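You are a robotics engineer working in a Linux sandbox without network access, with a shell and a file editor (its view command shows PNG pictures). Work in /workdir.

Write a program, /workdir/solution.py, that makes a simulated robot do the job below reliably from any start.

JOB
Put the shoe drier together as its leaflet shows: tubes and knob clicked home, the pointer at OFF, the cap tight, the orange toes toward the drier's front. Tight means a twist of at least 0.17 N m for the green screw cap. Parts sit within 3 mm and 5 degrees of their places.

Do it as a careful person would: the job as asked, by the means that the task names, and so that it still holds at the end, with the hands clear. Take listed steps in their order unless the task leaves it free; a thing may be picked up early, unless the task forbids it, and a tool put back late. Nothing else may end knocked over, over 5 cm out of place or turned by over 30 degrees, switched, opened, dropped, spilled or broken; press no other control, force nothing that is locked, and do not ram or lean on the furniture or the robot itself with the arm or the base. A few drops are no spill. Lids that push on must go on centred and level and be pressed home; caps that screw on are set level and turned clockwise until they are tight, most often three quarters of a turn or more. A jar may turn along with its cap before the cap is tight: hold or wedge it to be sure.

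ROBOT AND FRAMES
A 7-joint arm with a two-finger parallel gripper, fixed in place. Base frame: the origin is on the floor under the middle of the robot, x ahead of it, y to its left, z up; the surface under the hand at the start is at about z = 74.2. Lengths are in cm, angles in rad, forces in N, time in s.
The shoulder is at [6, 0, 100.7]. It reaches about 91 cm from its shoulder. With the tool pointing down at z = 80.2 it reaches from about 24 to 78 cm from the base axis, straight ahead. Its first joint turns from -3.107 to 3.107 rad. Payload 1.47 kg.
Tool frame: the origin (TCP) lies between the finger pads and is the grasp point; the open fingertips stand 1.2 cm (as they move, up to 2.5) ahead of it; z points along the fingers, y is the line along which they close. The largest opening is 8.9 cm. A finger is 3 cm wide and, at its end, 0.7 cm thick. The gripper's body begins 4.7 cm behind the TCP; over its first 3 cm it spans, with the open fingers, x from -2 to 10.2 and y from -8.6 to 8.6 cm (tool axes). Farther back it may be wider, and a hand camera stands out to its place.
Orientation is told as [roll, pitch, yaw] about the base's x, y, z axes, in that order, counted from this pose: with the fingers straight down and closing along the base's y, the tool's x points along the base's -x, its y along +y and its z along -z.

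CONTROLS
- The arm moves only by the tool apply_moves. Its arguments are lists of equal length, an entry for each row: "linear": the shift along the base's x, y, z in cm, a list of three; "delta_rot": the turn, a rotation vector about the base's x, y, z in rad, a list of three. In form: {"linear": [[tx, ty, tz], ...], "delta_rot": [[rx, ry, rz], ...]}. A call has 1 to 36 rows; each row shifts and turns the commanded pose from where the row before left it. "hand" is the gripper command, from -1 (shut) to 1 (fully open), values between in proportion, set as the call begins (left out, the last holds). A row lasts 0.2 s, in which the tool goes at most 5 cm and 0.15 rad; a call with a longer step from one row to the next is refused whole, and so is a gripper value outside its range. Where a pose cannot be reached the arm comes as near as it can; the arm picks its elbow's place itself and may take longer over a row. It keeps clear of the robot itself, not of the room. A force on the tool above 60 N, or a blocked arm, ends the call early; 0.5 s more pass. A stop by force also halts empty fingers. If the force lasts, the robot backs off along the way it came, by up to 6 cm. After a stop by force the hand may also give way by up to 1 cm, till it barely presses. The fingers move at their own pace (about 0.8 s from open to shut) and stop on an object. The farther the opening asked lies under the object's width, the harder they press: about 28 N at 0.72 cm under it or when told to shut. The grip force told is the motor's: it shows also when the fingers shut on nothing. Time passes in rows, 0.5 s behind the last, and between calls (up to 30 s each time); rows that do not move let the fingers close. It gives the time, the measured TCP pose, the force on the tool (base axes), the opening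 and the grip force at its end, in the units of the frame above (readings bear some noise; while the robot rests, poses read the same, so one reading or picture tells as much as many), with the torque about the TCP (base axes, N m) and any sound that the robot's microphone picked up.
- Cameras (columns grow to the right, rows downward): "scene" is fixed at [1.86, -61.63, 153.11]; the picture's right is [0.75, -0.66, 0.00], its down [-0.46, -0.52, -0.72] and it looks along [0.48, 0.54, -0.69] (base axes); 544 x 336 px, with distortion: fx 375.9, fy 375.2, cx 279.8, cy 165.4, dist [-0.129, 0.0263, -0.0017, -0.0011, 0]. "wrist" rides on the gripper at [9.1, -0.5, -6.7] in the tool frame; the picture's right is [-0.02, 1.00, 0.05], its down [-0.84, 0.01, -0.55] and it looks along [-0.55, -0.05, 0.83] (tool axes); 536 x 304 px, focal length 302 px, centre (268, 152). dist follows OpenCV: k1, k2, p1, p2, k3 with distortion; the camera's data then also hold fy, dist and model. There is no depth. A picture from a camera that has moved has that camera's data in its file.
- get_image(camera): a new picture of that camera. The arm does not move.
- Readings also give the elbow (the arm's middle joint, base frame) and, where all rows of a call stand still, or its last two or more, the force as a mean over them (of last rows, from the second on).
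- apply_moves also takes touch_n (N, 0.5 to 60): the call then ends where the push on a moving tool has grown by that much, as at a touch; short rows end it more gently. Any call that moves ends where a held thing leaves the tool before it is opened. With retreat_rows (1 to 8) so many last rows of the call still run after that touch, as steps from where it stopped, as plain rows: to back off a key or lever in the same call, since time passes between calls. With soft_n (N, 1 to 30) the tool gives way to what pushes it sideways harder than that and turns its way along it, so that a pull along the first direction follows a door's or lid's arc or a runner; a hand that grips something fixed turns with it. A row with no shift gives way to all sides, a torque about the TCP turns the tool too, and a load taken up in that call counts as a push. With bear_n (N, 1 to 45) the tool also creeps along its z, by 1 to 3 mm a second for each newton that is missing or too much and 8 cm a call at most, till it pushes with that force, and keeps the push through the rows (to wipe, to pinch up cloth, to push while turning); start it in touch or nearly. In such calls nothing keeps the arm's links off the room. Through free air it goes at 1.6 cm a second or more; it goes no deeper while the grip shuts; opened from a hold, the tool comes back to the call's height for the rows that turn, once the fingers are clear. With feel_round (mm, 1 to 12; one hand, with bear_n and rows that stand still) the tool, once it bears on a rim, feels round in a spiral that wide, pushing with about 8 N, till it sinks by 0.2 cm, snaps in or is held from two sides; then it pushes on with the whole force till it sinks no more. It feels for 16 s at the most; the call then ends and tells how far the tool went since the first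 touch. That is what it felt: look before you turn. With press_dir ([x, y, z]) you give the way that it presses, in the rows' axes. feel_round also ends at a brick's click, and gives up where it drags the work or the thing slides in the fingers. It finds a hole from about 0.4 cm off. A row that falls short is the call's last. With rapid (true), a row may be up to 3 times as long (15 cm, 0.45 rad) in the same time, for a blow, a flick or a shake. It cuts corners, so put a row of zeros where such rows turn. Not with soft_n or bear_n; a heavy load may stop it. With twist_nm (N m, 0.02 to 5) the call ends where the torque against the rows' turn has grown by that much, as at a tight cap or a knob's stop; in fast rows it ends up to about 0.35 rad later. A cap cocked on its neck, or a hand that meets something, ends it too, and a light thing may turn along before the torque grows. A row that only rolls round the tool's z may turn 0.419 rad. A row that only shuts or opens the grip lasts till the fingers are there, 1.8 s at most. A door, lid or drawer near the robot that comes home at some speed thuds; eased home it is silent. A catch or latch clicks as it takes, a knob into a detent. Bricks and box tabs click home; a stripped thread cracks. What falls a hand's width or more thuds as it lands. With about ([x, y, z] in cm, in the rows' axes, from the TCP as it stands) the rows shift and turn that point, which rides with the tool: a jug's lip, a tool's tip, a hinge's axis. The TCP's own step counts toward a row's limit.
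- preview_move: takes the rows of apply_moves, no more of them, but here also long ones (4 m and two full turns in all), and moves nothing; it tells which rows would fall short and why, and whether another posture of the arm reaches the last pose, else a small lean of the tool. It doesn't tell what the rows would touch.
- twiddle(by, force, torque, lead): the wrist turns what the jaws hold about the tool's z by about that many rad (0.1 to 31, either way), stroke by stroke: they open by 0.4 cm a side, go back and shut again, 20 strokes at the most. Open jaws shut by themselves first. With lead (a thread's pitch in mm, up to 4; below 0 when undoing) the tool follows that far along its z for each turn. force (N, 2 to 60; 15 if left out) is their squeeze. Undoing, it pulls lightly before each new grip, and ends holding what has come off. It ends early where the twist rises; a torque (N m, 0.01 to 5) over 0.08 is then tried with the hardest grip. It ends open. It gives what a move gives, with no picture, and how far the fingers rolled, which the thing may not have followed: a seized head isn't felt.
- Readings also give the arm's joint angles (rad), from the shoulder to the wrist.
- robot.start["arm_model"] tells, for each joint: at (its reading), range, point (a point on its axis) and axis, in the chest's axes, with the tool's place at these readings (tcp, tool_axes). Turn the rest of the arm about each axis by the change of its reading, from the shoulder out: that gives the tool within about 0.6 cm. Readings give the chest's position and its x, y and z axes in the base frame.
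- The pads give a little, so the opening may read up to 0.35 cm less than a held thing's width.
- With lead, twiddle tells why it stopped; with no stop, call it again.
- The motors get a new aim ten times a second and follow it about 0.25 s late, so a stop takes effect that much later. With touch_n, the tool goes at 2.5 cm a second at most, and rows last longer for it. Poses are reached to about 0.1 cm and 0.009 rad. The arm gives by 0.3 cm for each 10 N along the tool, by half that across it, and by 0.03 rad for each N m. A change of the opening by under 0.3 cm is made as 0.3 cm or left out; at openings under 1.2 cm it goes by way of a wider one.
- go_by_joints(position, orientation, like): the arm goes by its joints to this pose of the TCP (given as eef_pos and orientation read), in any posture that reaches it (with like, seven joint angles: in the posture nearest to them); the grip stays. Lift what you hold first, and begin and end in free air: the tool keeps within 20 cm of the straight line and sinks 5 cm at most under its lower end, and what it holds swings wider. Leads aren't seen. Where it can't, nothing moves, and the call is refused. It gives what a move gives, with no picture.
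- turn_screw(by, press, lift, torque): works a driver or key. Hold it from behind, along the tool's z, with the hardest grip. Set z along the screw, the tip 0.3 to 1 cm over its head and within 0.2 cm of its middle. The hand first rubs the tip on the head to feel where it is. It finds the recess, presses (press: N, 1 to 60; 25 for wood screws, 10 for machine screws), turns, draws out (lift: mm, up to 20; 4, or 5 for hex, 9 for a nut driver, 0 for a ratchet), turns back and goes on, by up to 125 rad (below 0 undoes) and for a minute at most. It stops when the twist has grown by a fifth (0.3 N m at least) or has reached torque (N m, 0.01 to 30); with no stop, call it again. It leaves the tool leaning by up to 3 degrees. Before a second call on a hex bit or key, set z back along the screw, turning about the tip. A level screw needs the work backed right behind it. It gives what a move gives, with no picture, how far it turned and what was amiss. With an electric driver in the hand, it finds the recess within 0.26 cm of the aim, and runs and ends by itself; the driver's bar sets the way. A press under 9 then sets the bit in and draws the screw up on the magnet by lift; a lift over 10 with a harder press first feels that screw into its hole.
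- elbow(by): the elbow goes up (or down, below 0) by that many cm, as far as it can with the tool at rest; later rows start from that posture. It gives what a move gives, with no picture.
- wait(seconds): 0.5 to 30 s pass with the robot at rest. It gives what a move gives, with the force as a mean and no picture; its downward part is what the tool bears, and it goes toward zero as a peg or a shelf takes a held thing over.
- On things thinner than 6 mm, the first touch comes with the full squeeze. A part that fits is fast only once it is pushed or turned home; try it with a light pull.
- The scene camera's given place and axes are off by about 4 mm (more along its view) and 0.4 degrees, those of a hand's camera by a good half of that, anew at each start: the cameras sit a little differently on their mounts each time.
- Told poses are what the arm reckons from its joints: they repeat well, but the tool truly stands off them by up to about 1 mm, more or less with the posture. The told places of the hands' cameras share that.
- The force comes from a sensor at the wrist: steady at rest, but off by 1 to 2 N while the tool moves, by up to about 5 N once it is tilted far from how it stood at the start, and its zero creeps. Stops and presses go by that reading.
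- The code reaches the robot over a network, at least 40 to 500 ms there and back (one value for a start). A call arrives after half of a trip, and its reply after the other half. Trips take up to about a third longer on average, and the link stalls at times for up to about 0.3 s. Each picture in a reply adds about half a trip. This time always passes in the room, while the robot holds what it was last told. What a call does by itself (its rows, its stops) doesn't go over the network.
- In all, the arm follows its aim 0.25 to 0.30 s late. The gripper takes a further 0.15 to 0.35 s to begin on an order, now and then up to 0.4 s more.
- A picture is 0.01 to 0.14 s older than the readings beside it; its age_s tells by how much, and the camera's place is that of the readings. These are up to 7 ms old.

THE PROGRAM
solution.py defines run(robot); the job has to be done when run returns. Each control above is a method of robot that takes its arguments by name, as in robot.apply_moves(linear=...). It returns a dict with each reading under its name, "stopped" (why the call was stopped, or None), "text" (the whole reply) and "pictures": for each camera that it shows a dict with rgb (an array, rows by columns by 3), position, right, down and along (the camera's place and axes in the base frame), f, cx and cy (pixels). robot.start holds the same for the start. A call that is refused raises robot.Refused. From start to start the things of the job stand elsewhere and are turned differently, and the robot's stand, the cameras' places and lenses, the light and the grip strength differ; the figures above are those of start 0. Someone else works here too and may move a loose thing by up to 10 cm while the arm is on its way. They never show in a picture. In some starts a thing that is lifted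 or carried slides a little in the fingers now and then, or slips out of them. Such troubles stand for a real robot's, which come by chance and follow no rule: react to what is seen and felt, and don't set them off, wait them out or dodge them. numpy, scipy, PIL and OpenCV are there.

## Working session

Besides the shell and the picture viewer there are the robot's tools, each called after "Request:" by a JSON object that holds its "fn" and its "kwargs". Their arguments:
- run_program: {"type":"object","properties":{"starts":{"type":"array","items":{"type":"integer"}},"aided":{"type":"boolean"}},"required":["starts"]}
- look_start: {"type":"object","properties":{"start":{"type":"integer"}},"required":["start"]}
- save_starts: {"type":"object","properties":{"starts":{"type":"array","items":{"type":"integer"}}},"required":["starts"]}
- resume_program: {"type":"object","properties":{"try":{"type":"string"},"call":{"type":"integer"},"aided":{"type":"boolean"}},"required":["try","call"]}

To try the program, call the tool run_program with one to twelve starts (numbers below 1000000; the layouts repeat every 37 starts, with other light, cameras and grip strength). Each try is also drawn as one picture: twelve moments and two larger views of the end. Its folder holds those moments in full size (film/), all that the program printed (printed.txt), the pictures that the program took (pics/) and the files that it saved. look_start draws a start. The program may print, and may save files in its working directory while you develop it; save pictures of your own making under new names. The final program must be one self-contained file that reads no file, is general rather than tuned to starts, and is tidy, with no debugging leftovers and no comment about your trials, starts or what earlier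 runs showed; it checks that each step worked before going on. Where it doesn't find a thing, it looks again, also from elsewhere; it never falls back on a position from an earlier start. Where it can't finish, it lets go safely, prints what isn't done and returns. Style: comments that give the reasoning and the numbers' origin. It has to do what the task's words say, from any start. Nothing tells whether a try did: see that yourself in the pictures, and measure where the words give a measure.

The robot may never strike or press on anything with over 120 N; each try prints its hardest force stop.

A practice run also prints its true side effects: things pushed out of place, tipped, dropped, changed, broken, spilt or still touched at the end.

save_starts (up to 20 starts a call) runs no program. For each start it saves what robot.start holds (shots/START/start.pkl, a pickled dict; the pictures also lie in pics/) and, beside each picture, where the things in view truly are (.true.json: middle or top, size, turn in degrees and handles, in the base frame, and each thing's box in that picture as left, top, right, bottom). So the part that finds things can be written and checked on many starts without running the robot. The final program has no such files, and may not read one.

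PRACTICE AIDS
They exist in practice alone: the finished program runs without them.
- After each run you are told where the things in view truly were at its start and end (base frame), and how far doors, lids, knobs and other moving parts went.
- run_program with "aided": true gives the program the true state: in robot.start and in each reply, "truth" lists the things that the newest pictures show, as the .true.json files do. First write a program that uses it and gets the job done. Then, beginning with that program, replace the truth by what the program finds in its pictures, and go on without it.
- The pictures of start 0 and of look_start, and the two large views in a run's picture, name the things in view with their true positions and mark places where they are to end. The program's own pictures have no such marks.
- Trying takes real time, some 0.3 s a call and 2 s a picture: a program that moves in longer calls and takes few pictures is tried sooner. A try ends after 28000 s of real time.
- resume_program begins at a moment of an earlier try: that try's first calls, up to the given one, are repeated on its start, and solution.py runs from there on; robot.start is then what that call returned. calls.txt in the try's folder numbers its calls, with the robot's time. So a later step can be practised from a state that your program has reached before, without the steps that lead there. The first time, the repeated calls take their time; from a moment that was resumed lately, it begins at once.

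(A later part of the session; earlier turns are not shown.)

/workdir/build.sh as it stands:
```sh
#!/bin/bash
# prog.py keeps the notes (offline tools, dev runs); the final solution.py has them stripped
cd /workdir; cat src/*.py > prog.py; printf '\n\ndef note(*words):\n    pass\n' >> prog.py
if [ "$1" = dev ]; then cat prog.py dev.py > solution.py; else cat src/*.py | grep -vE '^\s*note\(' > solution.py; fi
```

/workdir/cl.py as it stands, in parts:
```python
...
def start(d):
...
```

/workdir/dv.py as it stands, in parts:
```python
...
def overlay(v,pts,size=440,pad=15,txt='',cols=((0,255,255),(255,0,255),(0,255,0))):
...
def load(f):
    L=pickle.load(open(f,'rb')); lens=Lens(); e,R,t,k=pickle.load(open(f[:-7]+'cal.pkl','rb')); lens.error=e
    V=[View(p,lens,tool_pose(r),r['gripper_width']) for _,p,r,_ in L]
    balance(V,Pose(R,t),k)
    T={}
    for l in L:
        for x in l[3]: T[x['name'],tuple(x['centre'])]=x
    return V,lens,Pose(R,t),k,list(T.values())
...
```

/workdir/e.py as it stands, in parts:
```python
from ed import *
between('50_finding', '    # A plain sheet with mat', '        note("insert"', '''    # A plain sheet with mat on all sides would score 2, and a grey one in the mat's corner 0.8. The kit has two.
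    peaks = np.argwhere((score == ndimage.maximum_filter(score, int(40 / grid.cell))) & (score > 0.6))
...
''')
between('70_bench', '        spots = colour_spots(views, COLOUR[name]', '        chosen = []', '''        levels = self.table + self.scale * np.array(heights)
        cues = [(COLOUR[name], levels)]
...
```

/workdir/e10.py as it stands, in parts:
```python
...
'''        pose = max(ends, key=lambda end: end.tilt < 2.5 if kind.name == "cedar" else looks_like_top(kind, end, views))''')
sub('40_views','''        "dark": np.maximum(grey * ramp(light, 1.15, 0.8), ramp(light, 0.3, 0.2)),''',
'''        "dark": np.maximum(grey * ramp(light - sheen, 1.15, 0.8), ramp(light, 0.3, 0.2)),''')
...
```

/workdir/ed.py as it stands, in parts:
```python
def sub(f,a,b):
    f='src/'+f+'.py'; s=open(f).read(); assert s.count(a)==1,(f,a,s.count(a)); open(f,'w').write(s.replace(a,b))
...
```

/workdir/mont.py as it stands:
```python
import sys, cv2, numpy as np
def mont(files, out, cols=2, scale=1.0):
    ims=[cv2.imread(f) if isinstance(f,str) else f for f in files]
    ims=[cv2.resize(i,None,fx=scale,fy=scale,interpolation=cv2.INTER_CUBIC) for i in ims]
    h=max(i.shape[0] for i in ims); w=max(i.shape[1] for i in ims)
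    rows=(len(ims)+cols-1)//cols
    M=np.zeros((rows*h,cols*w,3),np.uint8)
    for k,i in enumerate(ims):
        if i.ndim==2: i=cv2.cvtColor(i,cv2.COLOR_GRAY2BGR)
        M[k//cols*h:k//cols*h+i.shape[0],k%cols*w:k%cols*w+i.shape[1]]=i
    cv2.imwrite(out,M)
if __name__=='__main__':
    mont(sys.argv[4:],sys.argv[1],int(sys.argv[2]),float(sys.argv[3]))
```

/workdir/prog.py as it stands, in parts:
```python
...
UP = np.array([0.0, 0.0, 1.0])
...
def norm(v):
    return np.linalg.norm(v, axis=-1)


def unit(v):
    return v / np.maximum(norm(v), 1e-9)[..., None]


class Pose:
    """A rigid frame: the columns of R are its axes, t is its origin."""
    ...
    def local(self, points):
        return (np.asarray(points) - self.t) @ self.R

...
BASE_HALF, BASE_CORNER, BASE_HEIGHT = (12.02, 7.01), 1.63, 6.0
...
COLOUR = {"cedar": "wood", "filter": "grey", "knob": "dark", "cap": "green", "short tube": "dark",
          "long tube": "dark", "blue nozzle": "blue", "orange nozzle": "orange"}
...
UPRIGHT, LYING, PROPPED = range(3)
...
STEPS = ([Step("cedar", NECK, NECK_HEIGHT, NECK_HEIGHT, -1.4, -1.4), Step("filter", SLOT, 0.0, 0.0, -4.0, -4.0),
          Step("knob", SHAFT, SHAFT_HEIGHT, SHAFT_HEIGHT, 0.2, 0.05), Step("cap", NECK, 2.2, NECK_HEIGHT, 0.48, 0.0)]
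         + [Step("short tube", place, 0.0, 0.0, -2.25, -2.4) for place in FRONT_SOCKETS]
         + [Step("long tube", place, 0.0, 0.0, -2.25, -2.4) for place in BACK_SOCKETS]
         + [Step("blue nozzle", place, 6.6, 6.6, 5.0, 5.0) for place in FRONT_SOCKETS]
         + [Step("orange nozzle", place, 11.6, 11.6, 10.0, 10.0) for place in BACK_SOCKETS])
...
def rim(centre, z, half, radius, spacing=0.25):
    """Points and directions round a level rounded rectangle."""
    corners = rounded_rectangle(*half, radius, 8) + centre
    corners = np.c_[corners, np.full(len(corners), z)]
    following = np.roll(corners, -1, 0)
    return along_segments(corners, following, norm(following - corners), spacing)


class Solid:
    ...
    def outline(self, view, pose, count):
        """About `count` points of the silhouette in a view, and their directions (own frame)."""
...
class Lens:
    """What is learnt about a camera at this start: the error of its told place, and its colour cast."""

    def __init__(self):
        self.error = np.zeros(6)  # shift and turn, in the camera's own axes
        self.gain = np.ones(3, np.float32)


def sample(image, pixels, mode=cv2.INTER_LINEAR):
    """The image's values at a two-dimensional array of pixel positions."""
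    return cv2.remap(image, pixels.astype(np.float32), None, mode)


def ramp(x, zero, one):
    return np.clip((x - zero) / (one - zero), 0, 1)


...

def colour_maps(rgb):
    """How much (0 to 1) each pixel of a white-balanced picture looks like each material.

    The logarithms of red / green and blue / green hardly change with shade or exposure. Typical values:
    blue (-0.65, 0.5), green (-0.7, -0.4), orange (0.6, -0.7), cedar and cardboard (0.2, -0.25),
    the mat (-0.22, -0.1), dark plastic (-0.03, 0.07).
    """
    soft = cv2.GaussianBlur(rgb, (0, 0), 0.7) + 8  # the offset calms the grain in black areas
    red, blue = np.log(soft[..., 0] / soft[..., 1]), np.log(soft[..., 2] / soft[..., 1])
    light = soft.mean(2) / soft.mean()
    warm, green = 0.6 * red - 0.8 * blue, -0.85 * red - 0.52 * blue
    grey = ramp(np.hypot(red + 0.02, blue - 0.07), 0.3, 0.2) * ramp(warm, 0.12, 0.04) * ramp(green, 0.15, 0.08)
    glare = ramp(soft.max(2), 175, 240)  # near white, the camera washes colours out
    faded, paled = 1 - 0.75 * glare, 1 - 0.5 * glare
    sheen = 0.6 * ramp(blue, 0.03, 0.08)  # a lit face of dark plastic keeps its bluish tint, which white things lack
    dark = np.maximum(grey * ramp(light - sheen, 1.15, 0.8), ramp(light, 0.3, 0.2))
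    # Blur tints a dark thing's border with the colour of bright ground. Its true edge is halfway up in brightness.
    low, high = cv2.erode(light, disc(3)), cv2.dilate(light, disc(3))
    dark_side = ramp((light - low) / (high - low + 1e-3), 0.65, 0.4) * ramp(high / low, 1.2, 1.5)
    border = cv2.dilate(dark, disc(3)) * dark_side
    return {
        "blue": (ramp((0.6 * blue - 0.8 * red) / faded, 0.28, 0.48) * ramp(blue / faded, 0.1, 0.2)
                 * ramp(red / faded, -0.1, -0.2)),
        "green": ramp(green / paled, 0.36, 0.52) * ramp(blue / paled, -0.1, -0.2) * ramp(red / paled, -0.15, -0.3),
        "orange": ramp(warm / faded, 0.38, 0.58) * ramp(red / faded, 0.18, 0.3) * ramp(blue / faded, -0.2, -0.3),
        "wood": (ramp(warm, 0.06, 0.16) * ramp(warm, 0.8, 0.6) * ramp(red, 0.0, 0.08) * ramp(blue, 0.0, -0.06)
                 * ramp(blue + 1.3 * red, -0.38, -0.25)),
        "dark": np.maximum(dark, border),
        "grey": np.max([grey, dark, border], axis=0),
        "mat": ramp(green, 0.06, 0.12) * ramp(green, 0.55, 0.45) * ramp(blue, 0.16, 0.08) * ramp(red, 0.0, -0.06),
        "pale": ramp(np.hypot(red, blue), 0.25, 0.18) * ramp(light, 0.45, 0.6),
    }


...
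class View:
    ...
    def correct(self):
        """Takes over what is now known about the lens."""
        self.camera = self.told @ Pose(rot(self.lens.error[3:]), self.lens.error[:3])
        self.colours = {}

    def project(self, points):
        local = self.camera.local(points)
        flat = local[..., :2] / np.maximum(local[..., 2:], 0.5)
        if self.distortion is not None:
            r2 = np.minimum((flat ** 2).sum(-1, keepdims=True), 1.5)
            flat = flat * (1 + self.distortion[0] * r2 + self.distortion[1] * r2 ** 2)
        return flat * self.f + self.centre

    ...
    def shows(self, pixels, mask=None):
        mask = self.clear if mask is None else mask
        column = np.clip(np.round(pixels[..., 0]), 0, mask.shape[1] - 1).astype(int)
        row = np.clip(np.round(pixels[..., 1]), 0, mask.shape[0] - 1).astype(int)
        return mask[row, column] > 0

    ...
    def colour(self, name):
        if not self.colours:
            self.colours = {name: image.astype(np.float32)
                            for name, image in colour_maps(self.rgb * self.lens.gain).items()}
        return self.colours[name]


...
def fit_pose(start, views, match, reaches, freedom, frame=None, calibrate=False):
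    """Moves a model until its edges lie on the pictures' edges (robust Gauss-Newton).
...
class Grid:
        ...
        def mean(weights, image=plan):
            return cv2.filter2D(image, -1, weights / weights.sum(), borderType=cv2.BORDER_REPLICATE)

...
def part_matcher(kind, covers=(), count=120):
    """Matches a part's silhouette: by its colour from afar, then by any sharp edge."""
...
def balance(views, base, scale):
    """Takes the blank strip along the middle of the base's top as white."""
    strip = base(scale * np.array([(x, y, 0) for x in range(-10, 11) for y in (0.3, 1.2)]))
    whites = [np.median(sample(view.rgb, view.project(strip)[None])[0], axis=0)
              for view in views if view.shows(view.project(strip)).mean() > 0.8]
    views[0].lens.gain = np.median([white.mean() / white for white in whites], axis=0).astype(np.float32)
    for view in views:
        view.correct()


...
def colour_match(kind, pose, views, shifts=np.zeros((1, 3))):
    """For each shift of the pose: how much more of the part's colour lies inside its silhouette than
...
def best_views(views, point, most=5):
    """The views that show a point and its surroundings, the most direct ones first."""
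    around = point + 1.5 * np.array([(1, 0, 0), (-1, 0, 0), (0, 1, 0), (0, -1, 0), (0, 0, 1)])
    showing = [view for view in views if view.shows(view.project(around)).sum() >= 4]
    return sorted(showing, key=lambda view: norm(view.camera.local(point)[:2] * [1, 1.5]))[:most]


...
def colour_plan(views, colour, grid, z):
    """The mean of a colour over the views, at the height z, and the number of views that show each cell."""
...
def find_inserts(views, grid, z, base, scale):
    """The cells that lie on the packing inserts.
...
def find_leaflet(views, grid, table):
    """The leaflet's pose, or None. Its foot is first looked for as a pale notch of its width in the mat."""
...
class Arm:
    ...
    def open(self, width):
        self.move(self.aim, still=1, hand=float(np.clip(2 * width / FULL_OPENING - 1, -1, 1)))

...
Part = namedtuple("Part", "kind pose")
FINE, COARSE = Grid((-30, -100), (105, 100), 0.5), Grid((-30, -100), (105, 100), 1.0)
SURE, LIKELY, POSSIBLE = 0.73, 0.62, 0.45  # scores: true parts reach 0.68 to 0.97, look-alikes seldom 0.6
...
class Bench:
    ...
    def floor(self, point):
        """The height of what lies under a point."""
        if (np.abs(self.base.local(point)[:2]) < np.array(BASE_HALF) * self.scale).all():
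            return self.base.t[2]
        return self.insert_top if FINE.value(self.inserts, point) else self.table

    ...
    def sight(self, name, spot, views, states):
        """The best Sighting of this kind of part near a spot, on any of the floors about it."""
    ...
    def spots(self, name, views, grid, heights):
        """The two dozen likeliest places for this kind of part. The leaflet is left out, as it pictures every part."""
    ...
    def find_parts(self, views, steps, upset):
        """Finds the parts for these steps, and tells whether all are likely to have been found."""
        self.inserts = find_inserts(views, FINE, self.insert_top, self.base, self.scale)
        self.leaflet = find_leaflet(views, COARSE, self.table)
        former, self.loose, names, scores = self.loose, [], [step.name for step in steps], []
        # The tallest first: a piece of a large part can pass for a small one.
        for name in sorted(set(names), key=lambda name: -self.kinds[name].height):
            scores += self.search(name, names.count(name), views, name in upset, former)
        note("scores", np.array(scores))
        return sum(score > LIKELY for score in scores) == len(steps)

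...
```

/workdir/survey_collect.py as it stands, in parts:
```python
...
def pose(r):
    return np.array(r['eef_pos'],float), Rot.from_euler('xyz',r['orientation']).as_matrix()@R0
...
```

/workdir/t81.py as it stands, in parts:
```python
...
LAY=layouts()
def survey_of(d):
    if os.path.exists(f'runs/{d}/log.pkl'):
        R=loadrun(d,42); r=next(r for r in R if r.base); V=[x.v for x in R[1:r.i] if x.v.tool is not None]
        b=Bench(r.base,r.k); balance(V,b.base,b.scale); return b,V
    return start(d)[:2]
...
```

View /workdir/v/a.png

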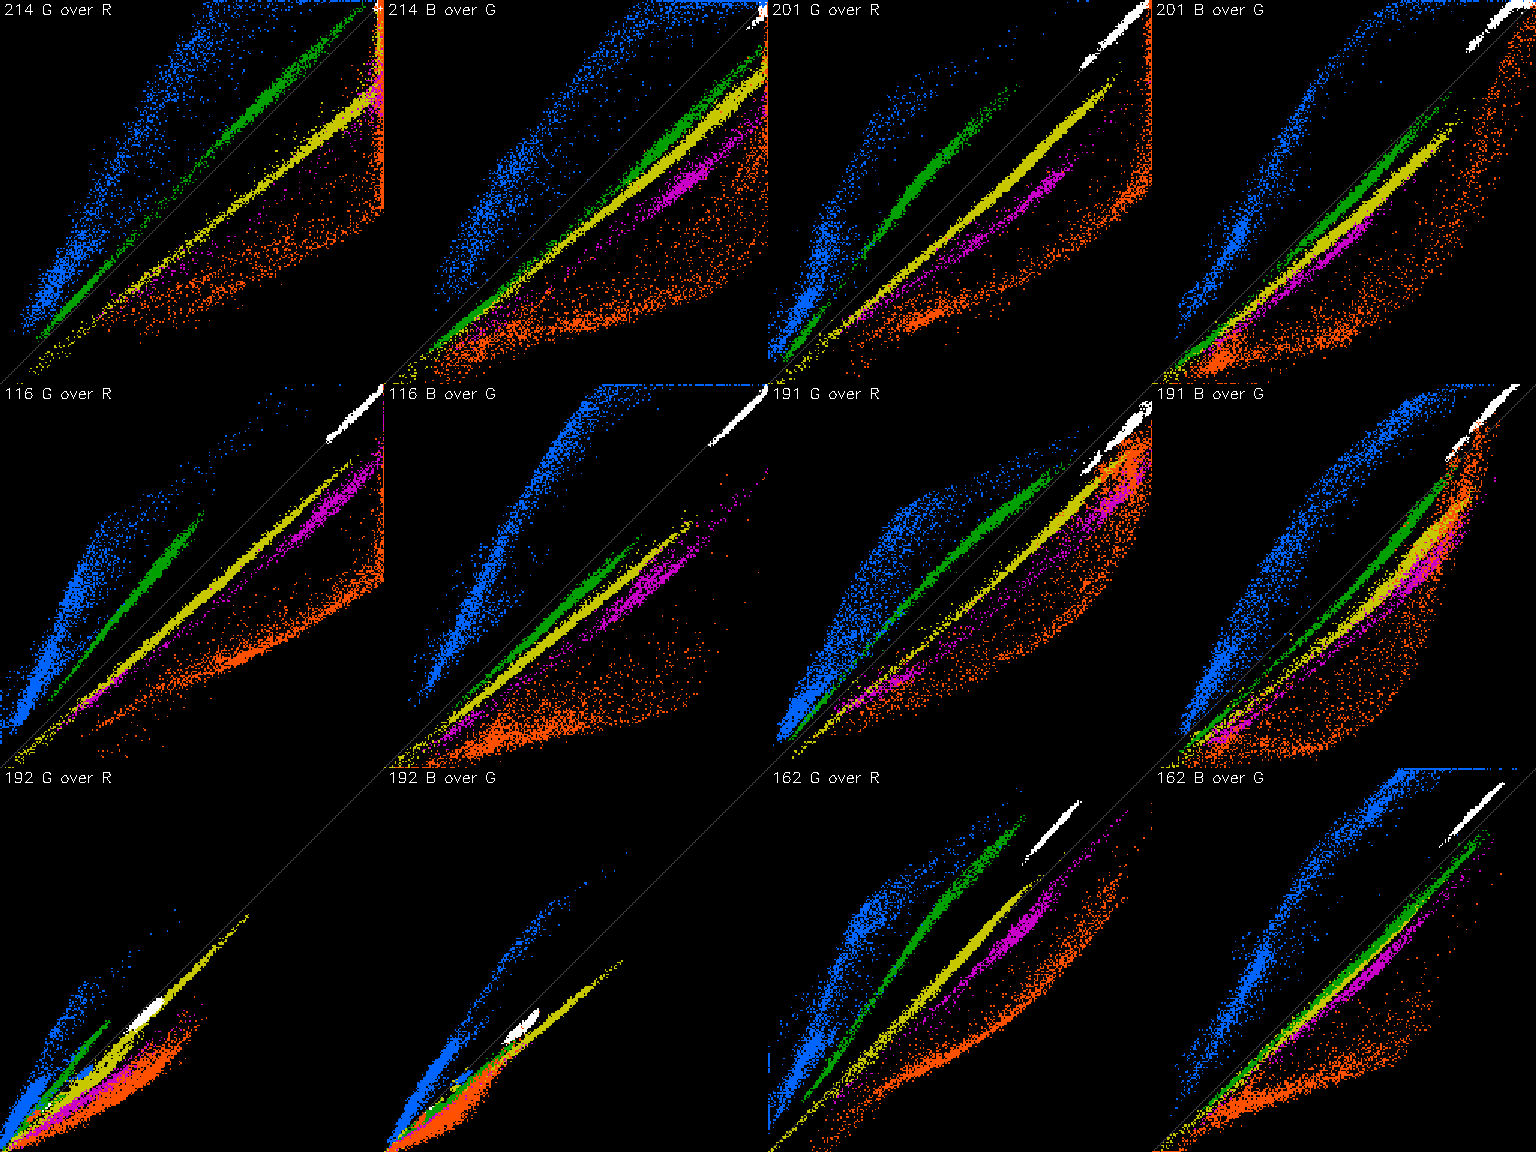

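```bash
cd /workdir && cat > t84.py <<'E'
from dv import *
res=pickle.load(open('v/pix.pkl','rb'))
def feats(p,g):
    soft=p[:,:3]*g+8; red,blue=np.log(soft[:,0]/soft[:,1]),np.log(soft[:,2]/soft[:,1]); return soft,red,blue
def old(p,g):
    soft,red,blue=feats(p,g); warm=.6*red-.8*blue; faded=1-.75*ramp(soft.max(1),175,240)
    return ramp(warm/faded,.38,.58)*ramp(red/faded,.18,.3)*ramp(blue/faded,-.2,-.3)
def oldblue(p,g):
    soft,red,blue=feats(p,g); faded=1-.75*ramp(soft.max(1),175,240)
    return ramp((.6*blue-.8*red)/faded,.28,.48)*ramp(blue/faded,.1,.2)*ramp(red/faded,-.1,-.2)
if __name__=='__main__':
  rows=[(d,*[old(o['px'][n],o['gain']).mean() for n in ('card','orange nozzle','cedar','top')],*[oldblue(o['px'][n],o['gain']).mean() for n in ('blue nozzle','top','long tube','mat')]) for d,o in res.items()]
  print('card orange cedar top | blue top tube mat')
  for key in (lambda r:-r[1],lambda r:r[2],lambda r:r[5],lambda r:-r[6]):
    for r in sorted(rows,key=key)[:9]: print(r[0],*['%.2f'%x for x in r[1:]])
    print()
E
python3 t84.py
```

```text
card orange cedar top | blue top tube mat
046_start214 0.74 0.78 0.90 0.00 0.87 0.00 0.00 0.00
032_start179 0.20 0.81 0.79 0.00 0.96 0.00 0.00 0.00
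045_start201 0.10 0.94 0.78 0.00 0.99 0.00 0.00 0.00
018_start119 0.07 0.98 0.88 0.00 0.98 0.00 0.01 0.00
043_start1143 0.06 0.98 0.67 0.00 0.98 0.00 0.00 0.00
044_start191 0.06 0.87 0.87 0.00 0.89 0.00 0.00 0.00
033_start191 0.06 0.83 0.87 0.00 0.90 0.00 0.00 0.00
046_start207 0.05 0.90 0.71 0.00 0.95 0.00 0.00 0.00
033_start181 0.05 0.98 0.86 0.00 0.99 0.00 0.00 0.00

044_start192 0.01 0.69 0.23 0.00 0.91 0.00 0.00 0.00
033_start192 0.01 0.69 0.26 0.00 0.92 0.00 0.00 0.00
034_start192 0.01 0.71 0.25 0.00 0.93 0.00 0.00 0.00
046_start214 0.74 0.78 0.90 0.00 0.87 0.00 0.00 0.00
032_start179 0.20 0.81 0.79 0.00 0.96 0.00 0.00 0.00
033_start191 0.06 0.83 0.87 0.00 0.90 0.00 0.00 0.00
034_start191 0.04 0.87 0.85 0.00 0.90 0.00 0.00 0.00
044_start191 0.06 0.87 0.87 0.00 0.89 0.00 0.00 0.00
046_start212 0.00 0.87 0.77 0.00 0.98 0.00 0.01 0.00

044_start1051 0.00 0.90 0.80 0.00 0.78 0.00 0.00 0.00
043_start1051 0.01 0.93 0.81 0.00 0.78 0.00 0.00 0.00
019_start126 0.01 0.97 0.30 0.00 0.85 0.00 0.00 0.00
046_start214 0.74 0.78 0.90 0.00 0.87 0.00 0.00 0.00
033_start187 0.02 0.91 0.91 0.00 0.88 0.00 0.00 0.00
044_start191 0.06 0.87 0.87 0.00 0.89 0.00 0.00 0.00
034_start191 0.04 0.87 0.85 0.00 0.90 0.00 0.00 0.00
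033_start191 0.06 0.83 0.87 0.00 0.90 0.00 0.00 0.00
031_start157 0.01 0.99 0.69 0.00 0.91 0.00 0.00 0.00

018_start111 0.00 1.00 0.64 0.00 0.99 0.00 0.00 0.00
018_start112 0.02 0.99 0.71 0.00 0.98 0.00 0.00 0.00
018_start113 0.00 1.00 0.67 0.00 0.98 0.00 0.00 0.00
018_start114 0.01 0.99 0.17 0.00 0.93 0.00 0.00 0.00
018_start115 0.02 0.98 0.85 0.00 0.99 0.00 0.00 0.00
018_start116 0.03 1.00 0.87 0.00 1.00 0.00 0.00 0.00
018_start117 0.00 0.99 0.35 0.00 0.98 0.00 0.00 0.00
018_start118 0.00 0.98 0.52 0.00 1.00 0.00 0.00 0.00
018_start119 0.07 0.98 0.88 0.00 0.98 0.00 0.01 0.00
```

```bash
cd /workdir && cat > t85.py <<'E'
from t84 import *
def gain_of(o):
    top=o['px']['top'][:,:3].astype(float); top=top[top.max(1)<245]
    if len(top)>.2*len(o['px']['top']): w=np.median(top/top[:,1:2],0)
    else:
        s=o['px']['side'][:,:3].astype(float); s=s[(s.max(1)<245)&(s.min(1)>20)]; w=np.median(s/s[:,1:2],0)*[1.03,1,1.045]
    return w.mean()/w
def new(p,g,onset,k=.7):
    ceil=255*g.min(); rgb=np.minimum(p[:,:3]*g,ceil); soft=rgb+8
    red,blue=np.log(soft[:,0]/soft[:,1]),np.log(soft[:,2]/soft[:,1]); faded=1-.75*ramp(soft.max(1),onset,onset+65)
    cl=rgb>ceil-6
    r2=np.where(cl[:,0],np.maximum(red,-k*blue),red); b2=np.where(cl[:,2],np.maximum(blue,-k*red),blue)
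    o=ramp((.6*r2-.8*blue)/faded,.38,.58)*ramp(r2/faded,.18,.3)*ramp(blue/faded,-.2,-.3)
    b=ramp((.6*b2-.8*red)/faded,.28,.48)*ramp(b2/faded,.1,.2)*ramp(red/faded,-.1,-.2)
    return o,b
rows=[]
for d,o in res.items():
    g=gain_of(o); px=o['px']; on=175
    while on<260 and new(px['card'],g,on)[0].mean()>.06: on+=15
    rows.append((d,on,*[new(px[n],g,on)[0].mean() for n in ('card','orange nozzle','top')],*[new(px[n],g,on)[1].mean() for n in ('blue nozzle','top','long tube','mat')],old(px['card'],o['gain']).mean(),old(px['orange nozzle'],o['gain']).mean(),oldblue(px['blue nozzle'],o['gain']).mean(),np.abs(g-o['gain']).max()))
print('onset card orange top | blue top tube mat | old card orange blue | dgain')
for key in (lambda r:-r[1],lambda r:r[3]-r[10],lambda r:r[5]-r[11],lambda r:-r[12],lambda r:-max(r[4],*r[6:9])):
    for r in sorted(rows,key=key)[:7]: print(r[0],r[1],*['%.2f'%x for x in r[2:]])
    print()
E
python3 t85.py
```

```text
onset card orange top | blue top tube mat | old card orange blue | dgain
032_start179 205 0.03 0.78 0.00 0.97 0.00 0.00 0.00 0.20 0.81 0.96 0.00
018_start119 190 0.01 0.97 0.00 0.98 0.00 0.01 0.00 0.07 0.98 0.98 0.00
045_start201 190 0.02 0.95 0.00 0.99 0.00 0.00 0.00 0.10 0.94 0.99 0.00
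046_start214 190 0.01 0.89 0.00 0.97 0.00 0.00 0.01 0.74 0.78 0.87 0.12
018_start111 175 0.00 1.00 0.00 0.99 0.00 0.00 0.00 0.00 1.00 0.99 0.00
018_start112 175 0.02 0.99 0.00 0.98 0.00 0.00 0.00 0.02 0.99 0.98 0.00
018_start113 175 0.00 1.00 0.00 0.98 0.00 0.00 0.00 0.00 1.00 0.98 0.00

032_start179 205 0.03 0.78 0.00 0.97 0.00 0.00 0.00 0.20 0.81 0.96 0.00
019_start133 175 0.01 0.98 0.00 1.00 0.00 0.01 0.00 0.01 0.99 1.00 0.00
018_start119 190 0.01 0.97 0.00 0.98 0.00 0.01 0.00 0.07 0.98 0.98 0.00
044_start191 175 0.05 0.87 0.00 0.89 0.00 0.00 0.00 0.06 0.87 0.89 0.00
045_start200 175 0.00 0.99 0.00 0.93 0.00 0.01 0.00 0.00 1.00 0.93 0.00
019_start127 175 0.01 1.00 0.00 0.97 0.00 0.00 0.00 0.01 1.00 0.97 0.00
043_start1061 175 0.01 0.98 0.00 0.99 0.00 0.00 0.00 0.01 0.98 0.99 0.00

031_start157 175 0.01 0.99 0.00 0.90 0.00 0.00 0.00 0.01 0.99 0.91 0.01
046_start213 175 0.01 0.99 0.00 0.97 0.00 0.00 0.00 0.01 0.99 0.97 0.01
018_start117 175 0.00 0.99 0.00 0.98 0.00 0.00 0.00 0.00 0.99 0.98 0.01
034_start186 175 0.03 1.00 0.00 0.98 0.00 0.00 0.00 0.02 1.00 0.99 0.01
022_start143 175 0.01 0.96 0.00 0.97 0.00 0.00 0.00 0.01 0.96 0.97 0.00
045_start196 175 0.00 0.96 0.00 0.96 0.00 0.00 0.00 0.00 0.96 0.96 0.00
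046_start206 175 0.00 0.95 0.00 0.92 0.00 0.00 0.00 0.00 0.95 0.92 0.00

046_start214 190 0.01 0.89 0.00 0.97 0.00 0.00 0.01 0.74 0.78 0.87 0.12
043_start1080 175 0.01 0.96 0.00 1.00 0.00 0.00 0.00 0.03 0.92 0.99 0.02
046_start208 175 0.01 0.97 0.00 0.98 0.00 0.00 0.00 0.00 0.97 0.98 0.01
031_start157 175 0.01 0.99 0.00 0.90 0.00 0.00 0.00 0.01 0.99 0.91 0.01
046_start213 175 0.01 0.99 0.00 0.97 0.00 0.00 0.00 0.01 0.99 0.97 0.01
034_start186 175 0.03 1.00 0.00 0.98 0.00 0.00 0.00 0.02 1.00 0.99 0.01
018_start117 175 0.00 0.99 0.00 0.98 0.00 0.00 0.00 0.00 0.99 0.98 0.01

031_start162 175 0.00 0.99 0.00 0.99 0.00 0.03 0.00 0.00 0.99 0.99 0.00
032_start178 175 0.00 1.00 0.00 1.00 0.00 0.02 0.00 0.00 1.00 1.00 0.00
045_start204 175 0.00 0.95 0.00 0.96 0.00 0.02 0.00 0.00 0.95 0.96 0.00
046_start214 190 0.01 0.89 0.00 0.97 0.00 0.00 0.01 0.74 0.78 0.87 0.12
046_start210 175 0.00 0.99 0.00 0.99 0.00 0.01 0.00 0.00 0.99 0.99 0.00
043_start1100 175 0.01 0.94 0.00 0.98 0.00 0.01 0.00 0.01 0.94 0.98 0.00
019_start133 175 0.01 0.98 0.00 1.00 0.00 0.01 0.00 0.01 0.99 1.00 0.00
```

```bash
cd /workdir && cat ed.py && cp -r src src_046 && cat > e20.py <<'E'
from ed import *
sub('40_views','''    """What is learnt about a camera at this start: the error of its told place, and its colour cast."""
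''','''    """What is learnt about a camera at this start: the error of its told place, and how it shows colours."""
''')
sub('40_views','''        self.gain = np.ones(3, np.float32)
''','''        self.gain = np.ones(3, np.float32)
        self.glare = 175  # the level from which colours wash out; higher in a camera that overexposes
''')
sub('40_views','''def colour_maps(rgb):
    """How much (0 to 1) each pixel of a white-balanced picture looks like each material.
''','''def colour_maps(rgb, lens):
    """How much (0 to 1) each pixel of a picture looks like each material.
''')
sub('40_views','''    soft = cv2.GaussianBlur(rgb, (0, 0), 0.7) + 8  # the offset calms the grain in black areas
''','''    ceiling = 255 * lens.gain.min()  # one for all channels, so that overexposed white stays white
    soft = cv2.GaussianBlur(np.minimum(rgb * lens.gain, ceiling), (0, 0), 0.7) + 8  # the offset calms dark grain
''')
sub('40_views','''    glare = ramp(soft.max(2), 175, 240)  # near white, the camera washes colours out
    faded, paled = 1 - 0.75 * glare, 1 - 0.5 * glare
''','''    glare = ramp(soft.max(2), lens.glare, lens.glare + 65)
    faded, paled = 1 - 0.75 * glare, 1 - 0.5 * glare
    # Overexposed, orange turns yellow and blue turns cyan: the channel at the ceiling is guessed from the others.
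    full_red = np.where(soft[..., 0] > ceiling + 2, np.maximum(red, -0.7 * blue), red)
    full_blue = np.where(soft[..., 2] > ceiling + 2, np.maximum(blue, -0.7 * red), blue)
''')
sub('40_views','''        "blue": (ramp((0.6 * blue - 0.8 * red) / faded, 0.28, 0.48) * ramp(blue / faded, 0.1, 0.2)
''','''        "blue": (ramp((0.6 * full_blue - 0.8 * red) / faded, 0.28, 0.48) * ramp(full_blue / faded, 0.1, 0.2)
''')
sub('40_views','''        "orange": ramp(warm / faded, 0.38, 0.58) * ramp(red / faded, 0.18, 0.3) * ramp(blue / faded, -0.2, -0.3),
''','''        "orange": (ramp((0.6 * full_red - 0.8 * blue) / faded, 0.38, 0.58) * ramp(full_red / faded, 0.18, 0.3)
                   * ramp(blue / faded, -0.2, -0.3)),
''')
sub('40_views','''            self.colours = {name: image.astype(np.float32)
                            for name, image in colour_maps(self.rgb * self.lens.gain).items()}
''','''            self.colours = {name: image.astype(np.float32) for name, image in colour_maps(self.rgb, self.lens).items()}
''')
sub('50_finding','''    """Takes the blank strip along the middle of the base's top as white."""
    strip = base(scale * np.array([(x, y, 0) for x in range(-10, 11) for y in (0.3, 1.2)]))
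    whites = [np.median(sample(view.rgb, view.project(strip)[None])[0], axis=0)
              for view in views if view.shows(view.project(strip)).mean() > 0.8]
    views[0].lens.gain = np.median([white.mean() / white for white in whites], axis=0).astype(np.float32)
    for view in views:
        view.correct()
''','''    """Takes the base as white: the blank strip along its top or, if that is overexposed, its sides."""
    strip = np.array([(x, y, 0) for x in range(-10, 11) for y in (0.3, 1.2)])
    belt, along = rim((0, 0), -2.0, BASE_HALF, BASE_CORNER, 1.0)
    # The mat's reflection makes the sides a few percent greener than the top.
    for points, normals, tint in ((strip, UP, 1.0), (belt, np.cross(along, UP), [0.97, 1.0, 0.96])):
        seen = []
        for view in views:
            pixels = view.project(base(scale * points))
            facing = (unit(base.local(view.camera.t) - scale * points) * normals).sum(1) > 0.25
            seen += list(sample(view.rgb, pixels[None])[0, facing & view.shows(pixels)])
        whites = [rgb / tint for rgb in seen if 20 < rgb.min() and rgb.max() < 248]
        if len(whites) > 0.3 * len(seen):
            views[0].lens.gain = np.median([white.mean() / white for white in whites], axis=0).astype(np.float32)
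            break
    for view in views:
        view.correct()


def adapt_glare(views, grid, inserts, z):
    """Raises the lens's glare level until brightly lit cardboard no longer passes for washed-out orange.
    Both nozzles together would cover some 5 % of the inserts."""
    lens = views[0].lens
    while lens.glare < 250 and (colour_plan(views, "orange", grid, z)[0] * inserts).sum() > 0.08 * inserts.sum():
        lens.glare += 15
        for view in views:
            view.correct()
''')
sub('70_bench','''        self.leaflet = find_leaflet(views, COARSE, self.table)
''','''        adapt_glare(views, FINE, self.inserts, self.insert_top)
        self.leaflet = find_leaflet(views, COARSE, self.table)
''')
E
python3 e20.py && ./build.sh && awk 'length>120' solution.py
cat > t80.py <<'E'
from cl import *
import prog
d=sys.argv[1]; b,V,lens,s=start(d); print(b.base.t,b.scale,s,lens.gain)
prog.note=lambda *w: print(*w)
t=time.time(); print(b.find_parts(V,STEPS,set()),lens.glare,time.time()-t)
for k,p in b.loose: print(k.name,p.t,round(np.degrees(p.yaw)),round(p.tilt,2))
ims=[]
for v in V[4:14]:
    c=v.colour; ims+= [v.raw[...,::-1].copy(), np.uint8(255*np.dstack([c('blue'),c('green'),c('orange')])), np.uint8(255*np.dstack([c('pale'),c('mat'),c('wood')]))]
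mont(ims,'v/a.png',6,.5)
E
OMP_NUM_THREADS=1 python3 t80.py 046_start214
```

```text
def sub(f,a,b):
    f='src/'+f+'.py'; s=open(f).read(); assert s.count(a)==1,(f,a,s.count(a)); open(f,'w').write(s.replace(a,b))
def between(f,a,b,new):
    f='src/'+f+'.py'; s=open(f).read(); assert s.count(a)==1,(f,a,s.count(a)); i=s.index(a); j=s.index(b,i+1) if b else len(s); open(f,'w').write(s[:i]+new+s[j:])
[36.988 44.423 80.641] 1.029029994629459 0.9282178217821783 [0.892 1.014 1.125]
insert 1.4186494 [10.5   56.    76.525] 146.0
insert 1.0527089 [51.5   21.5   76.525] 124.0
scores [0.871 0.868 0.885 0.816 0.914 0.768 0.89  0.886 0.638 0.828 0.932 0.892]
True 190 136.87164950370789
long tube [62.203 22.243 75.267] 126 0.0
long tube [56.462 30.743 75.232] 125 0.0
short tube [20.105 60.812 75.261] 146 0.0
short tube [11.521 66.406 75.242] -34 0.0
orange nozzle [ 6.606 59.049 75.29 ] -33 0.0
orange nozzle [36.765  7.478 74.5  ] 175 0.0
blue nozzle [26.178 31.48  74.476] 79 0.0
blue nozzle [30.695 27.084 74.455] 21 0.0
filter [41.324 20.705 75.262] 129 0.0
cedar [ 7.314 77.393 74.458] 4 0.0
cap [10.64  43.433 76.556] 4 0.0
knob [46.027 11.416 76.535] 167 0.0
```

View /workdir/v/a.png

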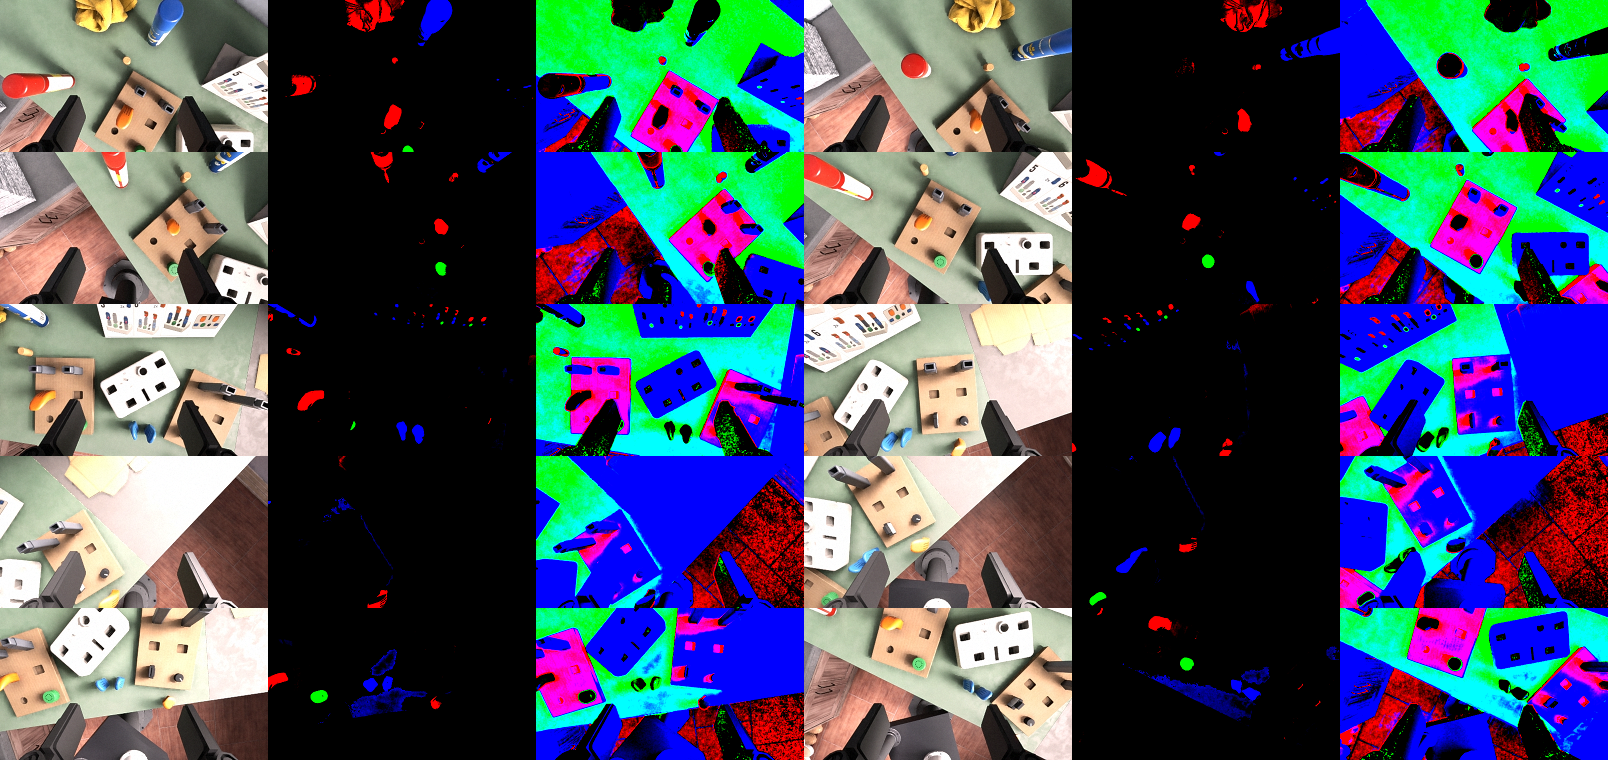

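```bash
cd /workdir && cat > e21.py <<'E'
from ed import *
sub('40_views','''    # Overexposed, orange turns yellow and blue turns cyan: the channel at the ceiling is guessed from the others.
''','''    # Overexposed, orange turns yellow and blue turns cyan: the channel at the ceiling is guessed from the others,
    # less as much as cardboard and the mat would give.
''')
sub('40_views','np.maximum(red, -0.7 * blue)','np.maximum(red, -0.7 * blue - 0.1)')
sub('40_views','np.maximum(blue, -0.7 * red)','np.maximum(blue, -0.7 * red - 0.1)')
E
python3 e21.py; ./build.sh; sed -i 's/-k\*blue)/-k*blue-.1)/; s/-k\*red)/-k*red-.1)/' t85.py; python3 t85.py | head -9
cat > t86.py <<'E'
# finding regression on all surveys against the layouts
from t81 import *
import prog
def one(d):
    b,V=survey_of(d); N=[]; prog.note=lambda *w: N.append(w); t=time.process_time(); out=[]
    if not b.find_parts(V,STEPS,set()): out.append('WIDER')
    t=time.process_time()-t; sc=[w[1] for w in N if w[0]=='scores'][-1]
    for n,R,p in LAY[int(d.split('start')[1])%37]:
        e,s=min(((norm(q.t-p),s) for (k,q),s in zip(b.loose,sc) if k.name==n),default=(99,0))
        if e>.45: out.append('MISS %s %.1f/%.2f'%(n,e,s))
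        elif s<SURE: out.append('%s %.2f'%(n,s))
    return d,'area %.2f'%(b.inserts.sum()*.25/(2*21*28*b.scale**2)),'cpu%d'%t,'glare',V[0].lens.glare,'leaflet',b.leaflet is not None,', '.join(out)
if __name__=='__main__':
    D=[d[5:] for p in sys.argv[1:] for d in sorted(glob.glob('runs/%s*'%p))]
    with Pool(2,maxtasksperchild=3) as p:
        for o in p.imap(one,D): print(*o,flush=True)
E
export OMP_NUM_THREADS=1; nohup timeout 6000 python3 t86.py 046 044 045 043 032 033 018 031 028 019 022 > v/t86.txt 2>&1 &
```

```text
onset card orange top | blue top tube mat | old card orange blue | dgain
018_start119 190 0.01 0.96 0.00 0.98 0.00 0.01 0.00 0.07 0.98 0.98 0.00
032_start179 190 0.06 0.76 0.00 0.97 0.00 0.00 0.00 0.20 0.81 0.96 0.00
045_start201 190 0.02 0.91 0.00 0.99 0.00 0.00 0.00 0.10 0.94 0.99 0.00
046_start214 190 0.01 0.82 0.00 0.96 0.00 0.00 0.00 0.74 0.78 0.87 0.12
018_start111 175 0.00 1.00 0.00 0.99 0.00 0.00 0.00 0.00 1.00 0.99 0.00
018_start112 175 0.02 0.99 0.00 0.98 0.00 0.00 0.00 0.02 0.99 0.98 0.00
018_start113 175 0.00 1.00 0.00 0.98 0.00 0.00 0.00 0.00 1.00 0.98 0.00
```

```bash
cd /workdir && while pgrep -f "python3.* t86.py" >/dev/null; do sleep 10; done; cat v/t86.txt
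```

```text
Still running in the background as job /tmp/bash_jobs.1000/56afbe8f6a87 (pid 21279).
```

```bash
cd /workdir; cat v/t86.txt
```

```text
046_start205 area 1.04 cpu37 glare 175 leaflet True 
046_start206 area 1.04 cpu34 glare 175 leaflet True 
046_start207 area 1.04 cpu38 glare 175 leaflet True 
046_start208 area 1.04 cpu112 glare 175 leaflet True short tube 0.70
046_start209 area 1.04 cpu35 glare 175 leaflet True 
046_start210 area 1.04 cpu34 glare 175 leaflet True 
046_start211 area 1.04 cpu34 glare 175 leaflet True 
046_start212 area 1.04 cpu35 glare 175 leaflet True 
046_start213 area 1.04 cpu35 glare 175 leaflet True 
046_start214 area 1.04 cpu143 glare 175 leaflet True filter 0.64
046_start215 area 1.04 cpu33 glare 175 leaflet True 
046_start216 area 1.05 cpu37 glare 175 leaflet True 
044_start1008 area 1.04 cpu94 glare 175 leaflet True WIDER, MISS short tube 42.7/0.87
044_start1013 area 1.05 cpu34 glare 175 leaflet True 
044_start1051 area 1.04 cpu137 glare 175 leaflet True blue nozzle 0.70, filter 0.71
044_start1087 area 1.05 cpu36 glare 175 leaflet True 
044_start191 area 1.05 cpu167 glare 175 leaflet True long tube 0.66, long tube 0.70, short tube 0.68, short tube 0.68
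044_start192 area 1.04 cpu240 glare 175 leaflet True long tube 0.71, short tube 0.71, blue nozzle 0.73, filter 0.71
045_start193 area 1.04 cpu35 glare 175 leaflet True 
045_start194 area 1.04 cpu32 glare 175 leaflet True 
045_start195 area 1.04 cpu33 glare 175 leaflet True 
045_start196 area 1.04 cpu34 glare 175 leaflet True 
045_start197 area 1.04 cpu32 glare 175 leaflet True 
045_start198 area 1.04 cpu34 glare 175 leaflet True 
045_start199 area 1.05 cpu40 glare 175 leaflet True 
045_start200 area 1.04 cpu34 glare 175 leaflet True 
045_start201 area 1.04 cpu36 glare 190 leaflet True 
045_start202 area 1.04 cpu36 glare 175 leaflet True 
045_start203 area 1.04 cpu35 glare 175 leaflet True 
045_start204 area 1.05 cpu35 glare 175 leaflet True 
043_start1011 area 1.04 cpu33 glare 175 leaflet True 
043_start1013 area 1.04 cpu36 glare 175 leaflet True 
043_start1018 area 1.05 cpu35 glare 175 leaflet True 
043_start1051 area 1.05 cpu144 glare 175 leaflet True blue nozzle 0.67, filter 0.70
043_start1061 area 1.04 cpu37 glare 175 leaflet True 
043_start1076 area 1.03 cpu37 glare 175 leaflet True 
043_start1080 area 1.04 cpu37 glare 175 leaflet True 
043_start1081 area 1.04 cpu33 glare 175 leaflet True 
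043_start1100 area 1.04 cpu38 glare 175 leaflet True 
043_start1143 area 1.05 cpu36 glare 175 leaflet True 
043_start1147 area 1.04 cpu37 glare 175 leaflet True 
043_start1156 area 1.04 cpu37 glare 175 leaflet True 
032_start169 area 1.04 cpu35 glare 175 leaflet True 
032_start170 area 1.04 cpu36 glare 175 leaflet True 
032_start171 area 1.04 cpu34 glare 175 leaflet True 
032_start172 area 1.04 cpu34 glare 175 leaflet True 
032_start173 area 1.04 cpu35 glare 175 leaflet True MISS cedar 0.5/0.93
032_start174 area 1.04 cpu37 glare 175 leaflet True 
032_start175 area 1.04 cpu35 glare 175 leaflet True 
032_start176 area 1.04 cpu35 glare 175 leaflet True 
```

```bash
cd /workdir && cat > t87.py <<'E'
from t81 import *
d,name=sys.argv[1:3]; b,V=survey_of(d); b.inserts=find_inserts(V,FINE,b.insert_top,b.base,b.scale); b.leaflet=find_leaflet(V,COARSE,b.table)
L=LAY[int(d.split('start')[1])%37]; b.loose=[Part(b.kinds[n],Pose(R,p)) for n,R,p in L if b.kinds[n].height>b.kinds[name].height]
S=b.spots(name,V,FINE,[2.8,5.6]); ims=[]
for n,R,p in L:
    if n!=name: continue
    e=[norm((s-p)[:2]) for s in S]; i=int(np.argmin(e)); mid=Pose(R,p)(b.kinds[n].middle)
    print(p,'rank',i,'off %.1f'%e[i],'score at spot %.2f'%b.sight(n,S[i],V,[UPRIGHT]).score,'at true %.2f'%b.sight(n,mid,V,[UPRIGHT]).score)
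    for v in best_views(V,mid):
        u=v.project(mid).astype(int); sl=np.s_[max(u[1]-40,0):u[1]+40,max(u[0]-40,0):u[0]+40]
        a=cv2.resize(v.raw[sl][...,::-1],(240,240),interpolation=cv2.INTER_CUBIC); c=cv2.resize(np.uint8(255*np.dstack([v.colour('grey')[sl],v.colour(COLOUR[n])[sl],v.colour(COLOUR[n])[sl]])),(240,240))
        ims.append(np.r_[a,c])
mont(ims,'v/a.png',5,1.0)
E
OMP_NUM_THREADS=1 python3 t87.py 044_start1008 "short tube"
```

```text
[ 52.177 -27.152  73.833] rank 2 off 0.4 score at spot 0.87 at true 0.87
[56.689 15.339 73.816] rank 5 off 0.2 score at spot 0.51 at true 0.54
```

View /workdir/v/a.png

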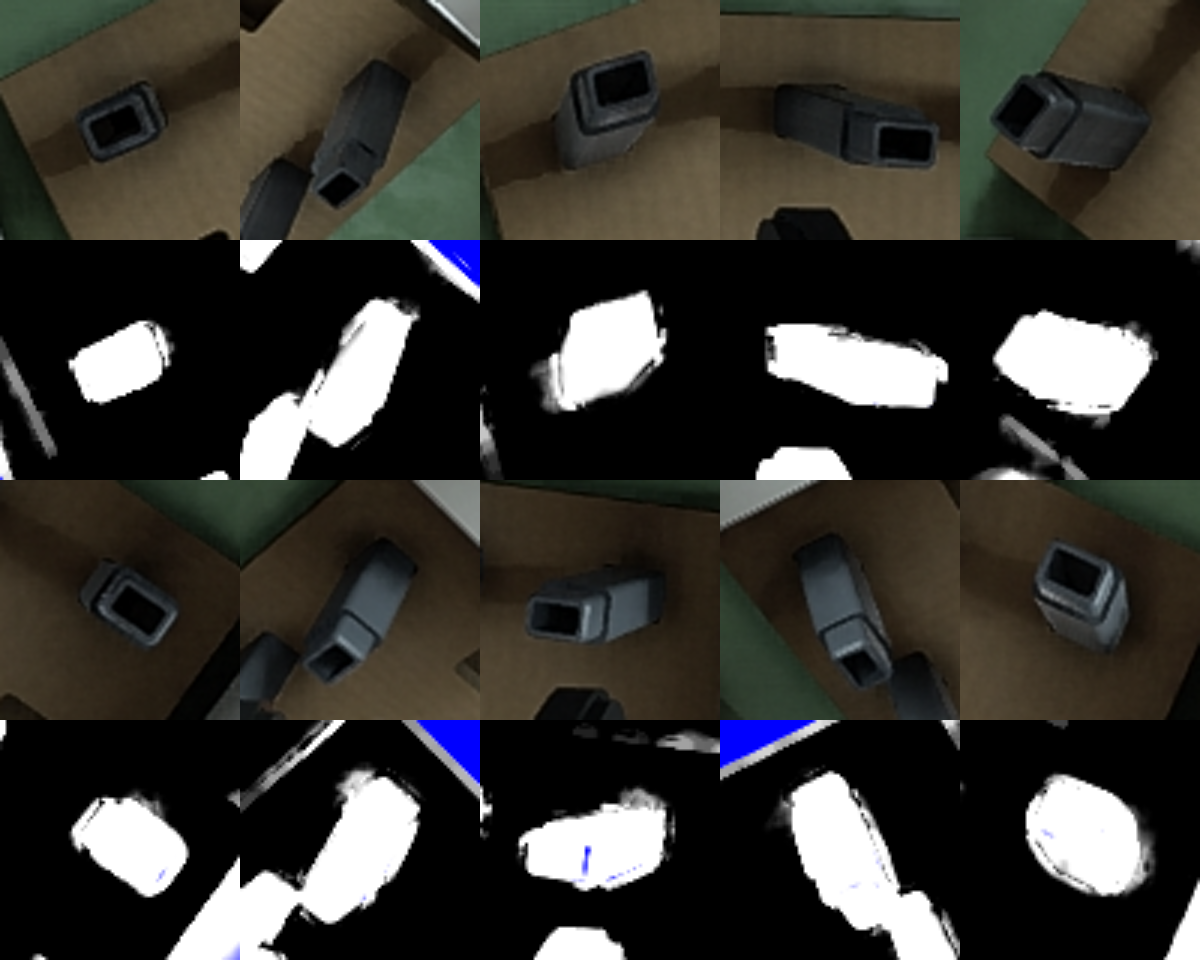

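```bash
cd /workdir && cat > t88.py <<'E'
from t81 import *
d,name=sys.argv[1:3]; b,V=survey_of(d)
L=LAY[int(d.split('start')[1])%37]; ims=[]; print(b.base.t,b.scale,b.table,b.insert_top)
b.inserts=find_inserts(V,FINE,b.insert_top,b.base,b.scale)
for n,R,p in L:
    if n!=name: continue
    P=Pose(R,p); k=b.packed[n] if p[2]>b.table+.4 else b.kinds[n]; W=best_views(V,P(k.middle)); print('floor',b.floor(p))
    for reaches in ((1.5,),(6,4,3),(6,4,3,2,1.5)):
        f=fit_pose(P,W,part_matcher(k),reaches,(1,1,.05,0,0,.3),Pose(np.eye(3),P(k.middle)))
        print(p,reaches,f.pose.t-p,'%.2f sup %.2f col %.2f'%(f.pose.yaw-P.yaw,f.support,colour_match(k,f.pose,W)[0]),[round(v.faintest,1) for v in W])
    for v in W:
        m=part_matcher(k)(v,f.pose,1,1.5); ims.append(overlay(v,[f.pose(k.outline(v,f.pose,120)[0]),f.pose(m.points)],300))
mont(ims,'v/a.png',5,1.0)
E
OMP_NUM_THREADS=1 python3 t88.py 044_start1008 "short tube"
```

```text
[51.551 -4.569 79.415] 1.0529442180823292 73.09720970823558 75.20309814440024
floor 75.20309814440024
[ 52.177 -27.152  73.833] (1.5,) [ 0.01  -0.     0.012] -0.00 sup 0.96 col 0.78 [np.float32(6.3), np.float32(8.1), np.float32(7.6), np.float32(6.3), np.float32(8.1)]
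[ 52.177 -27.152  73.833] (6, 4, 3) [ 0.004  0.038 -0.024] 0.01 sup 0.84 col 0.79 [np.float32(6.3), np.float32(8.1), np.float32(7.6), np.float32(6.3), np.float32(8.1)]
[ 52.177 -27.152  73.833] (6, 4, 3, 2, 1.5) [0.011 0.001 0.013] -0.01 sup 0.96 col 0.78 [np.float32(6.3), np.float32(8.1), np.float32(7.6), np.float32(6.3), np.float32(8.1)]
floor 75.20309814440024
[56.689 15.339 73.816] (1.5,) [-0.016 -0.048 -0.018] 0.01 sup 0.91 col 0.57 [np.float32(6.3), np.float32(7.0), np.float32(6.3), np.float32(6.3), np.float32(7.6)]
[56.689 15.339 73.816] (6, 4, 3) [ 0.103 -0.207  0.093] 0.04 sup 0.50 col 0.58 [np.float32(6.3), np.float32(7.0), np.float32(6.3), np.float32(6.3), np.float32(7.6)]
[56.689 15.339 73.816] (6, 4, 3, 2, 1.5) [-0.015 -0.066 -0.017] 0.01 sup 0.90 col 0.57 [np.float32(6.3), np.float32(7.0), np.float32(6.3), np.float32(6.3), np.float32(7.6)]
```

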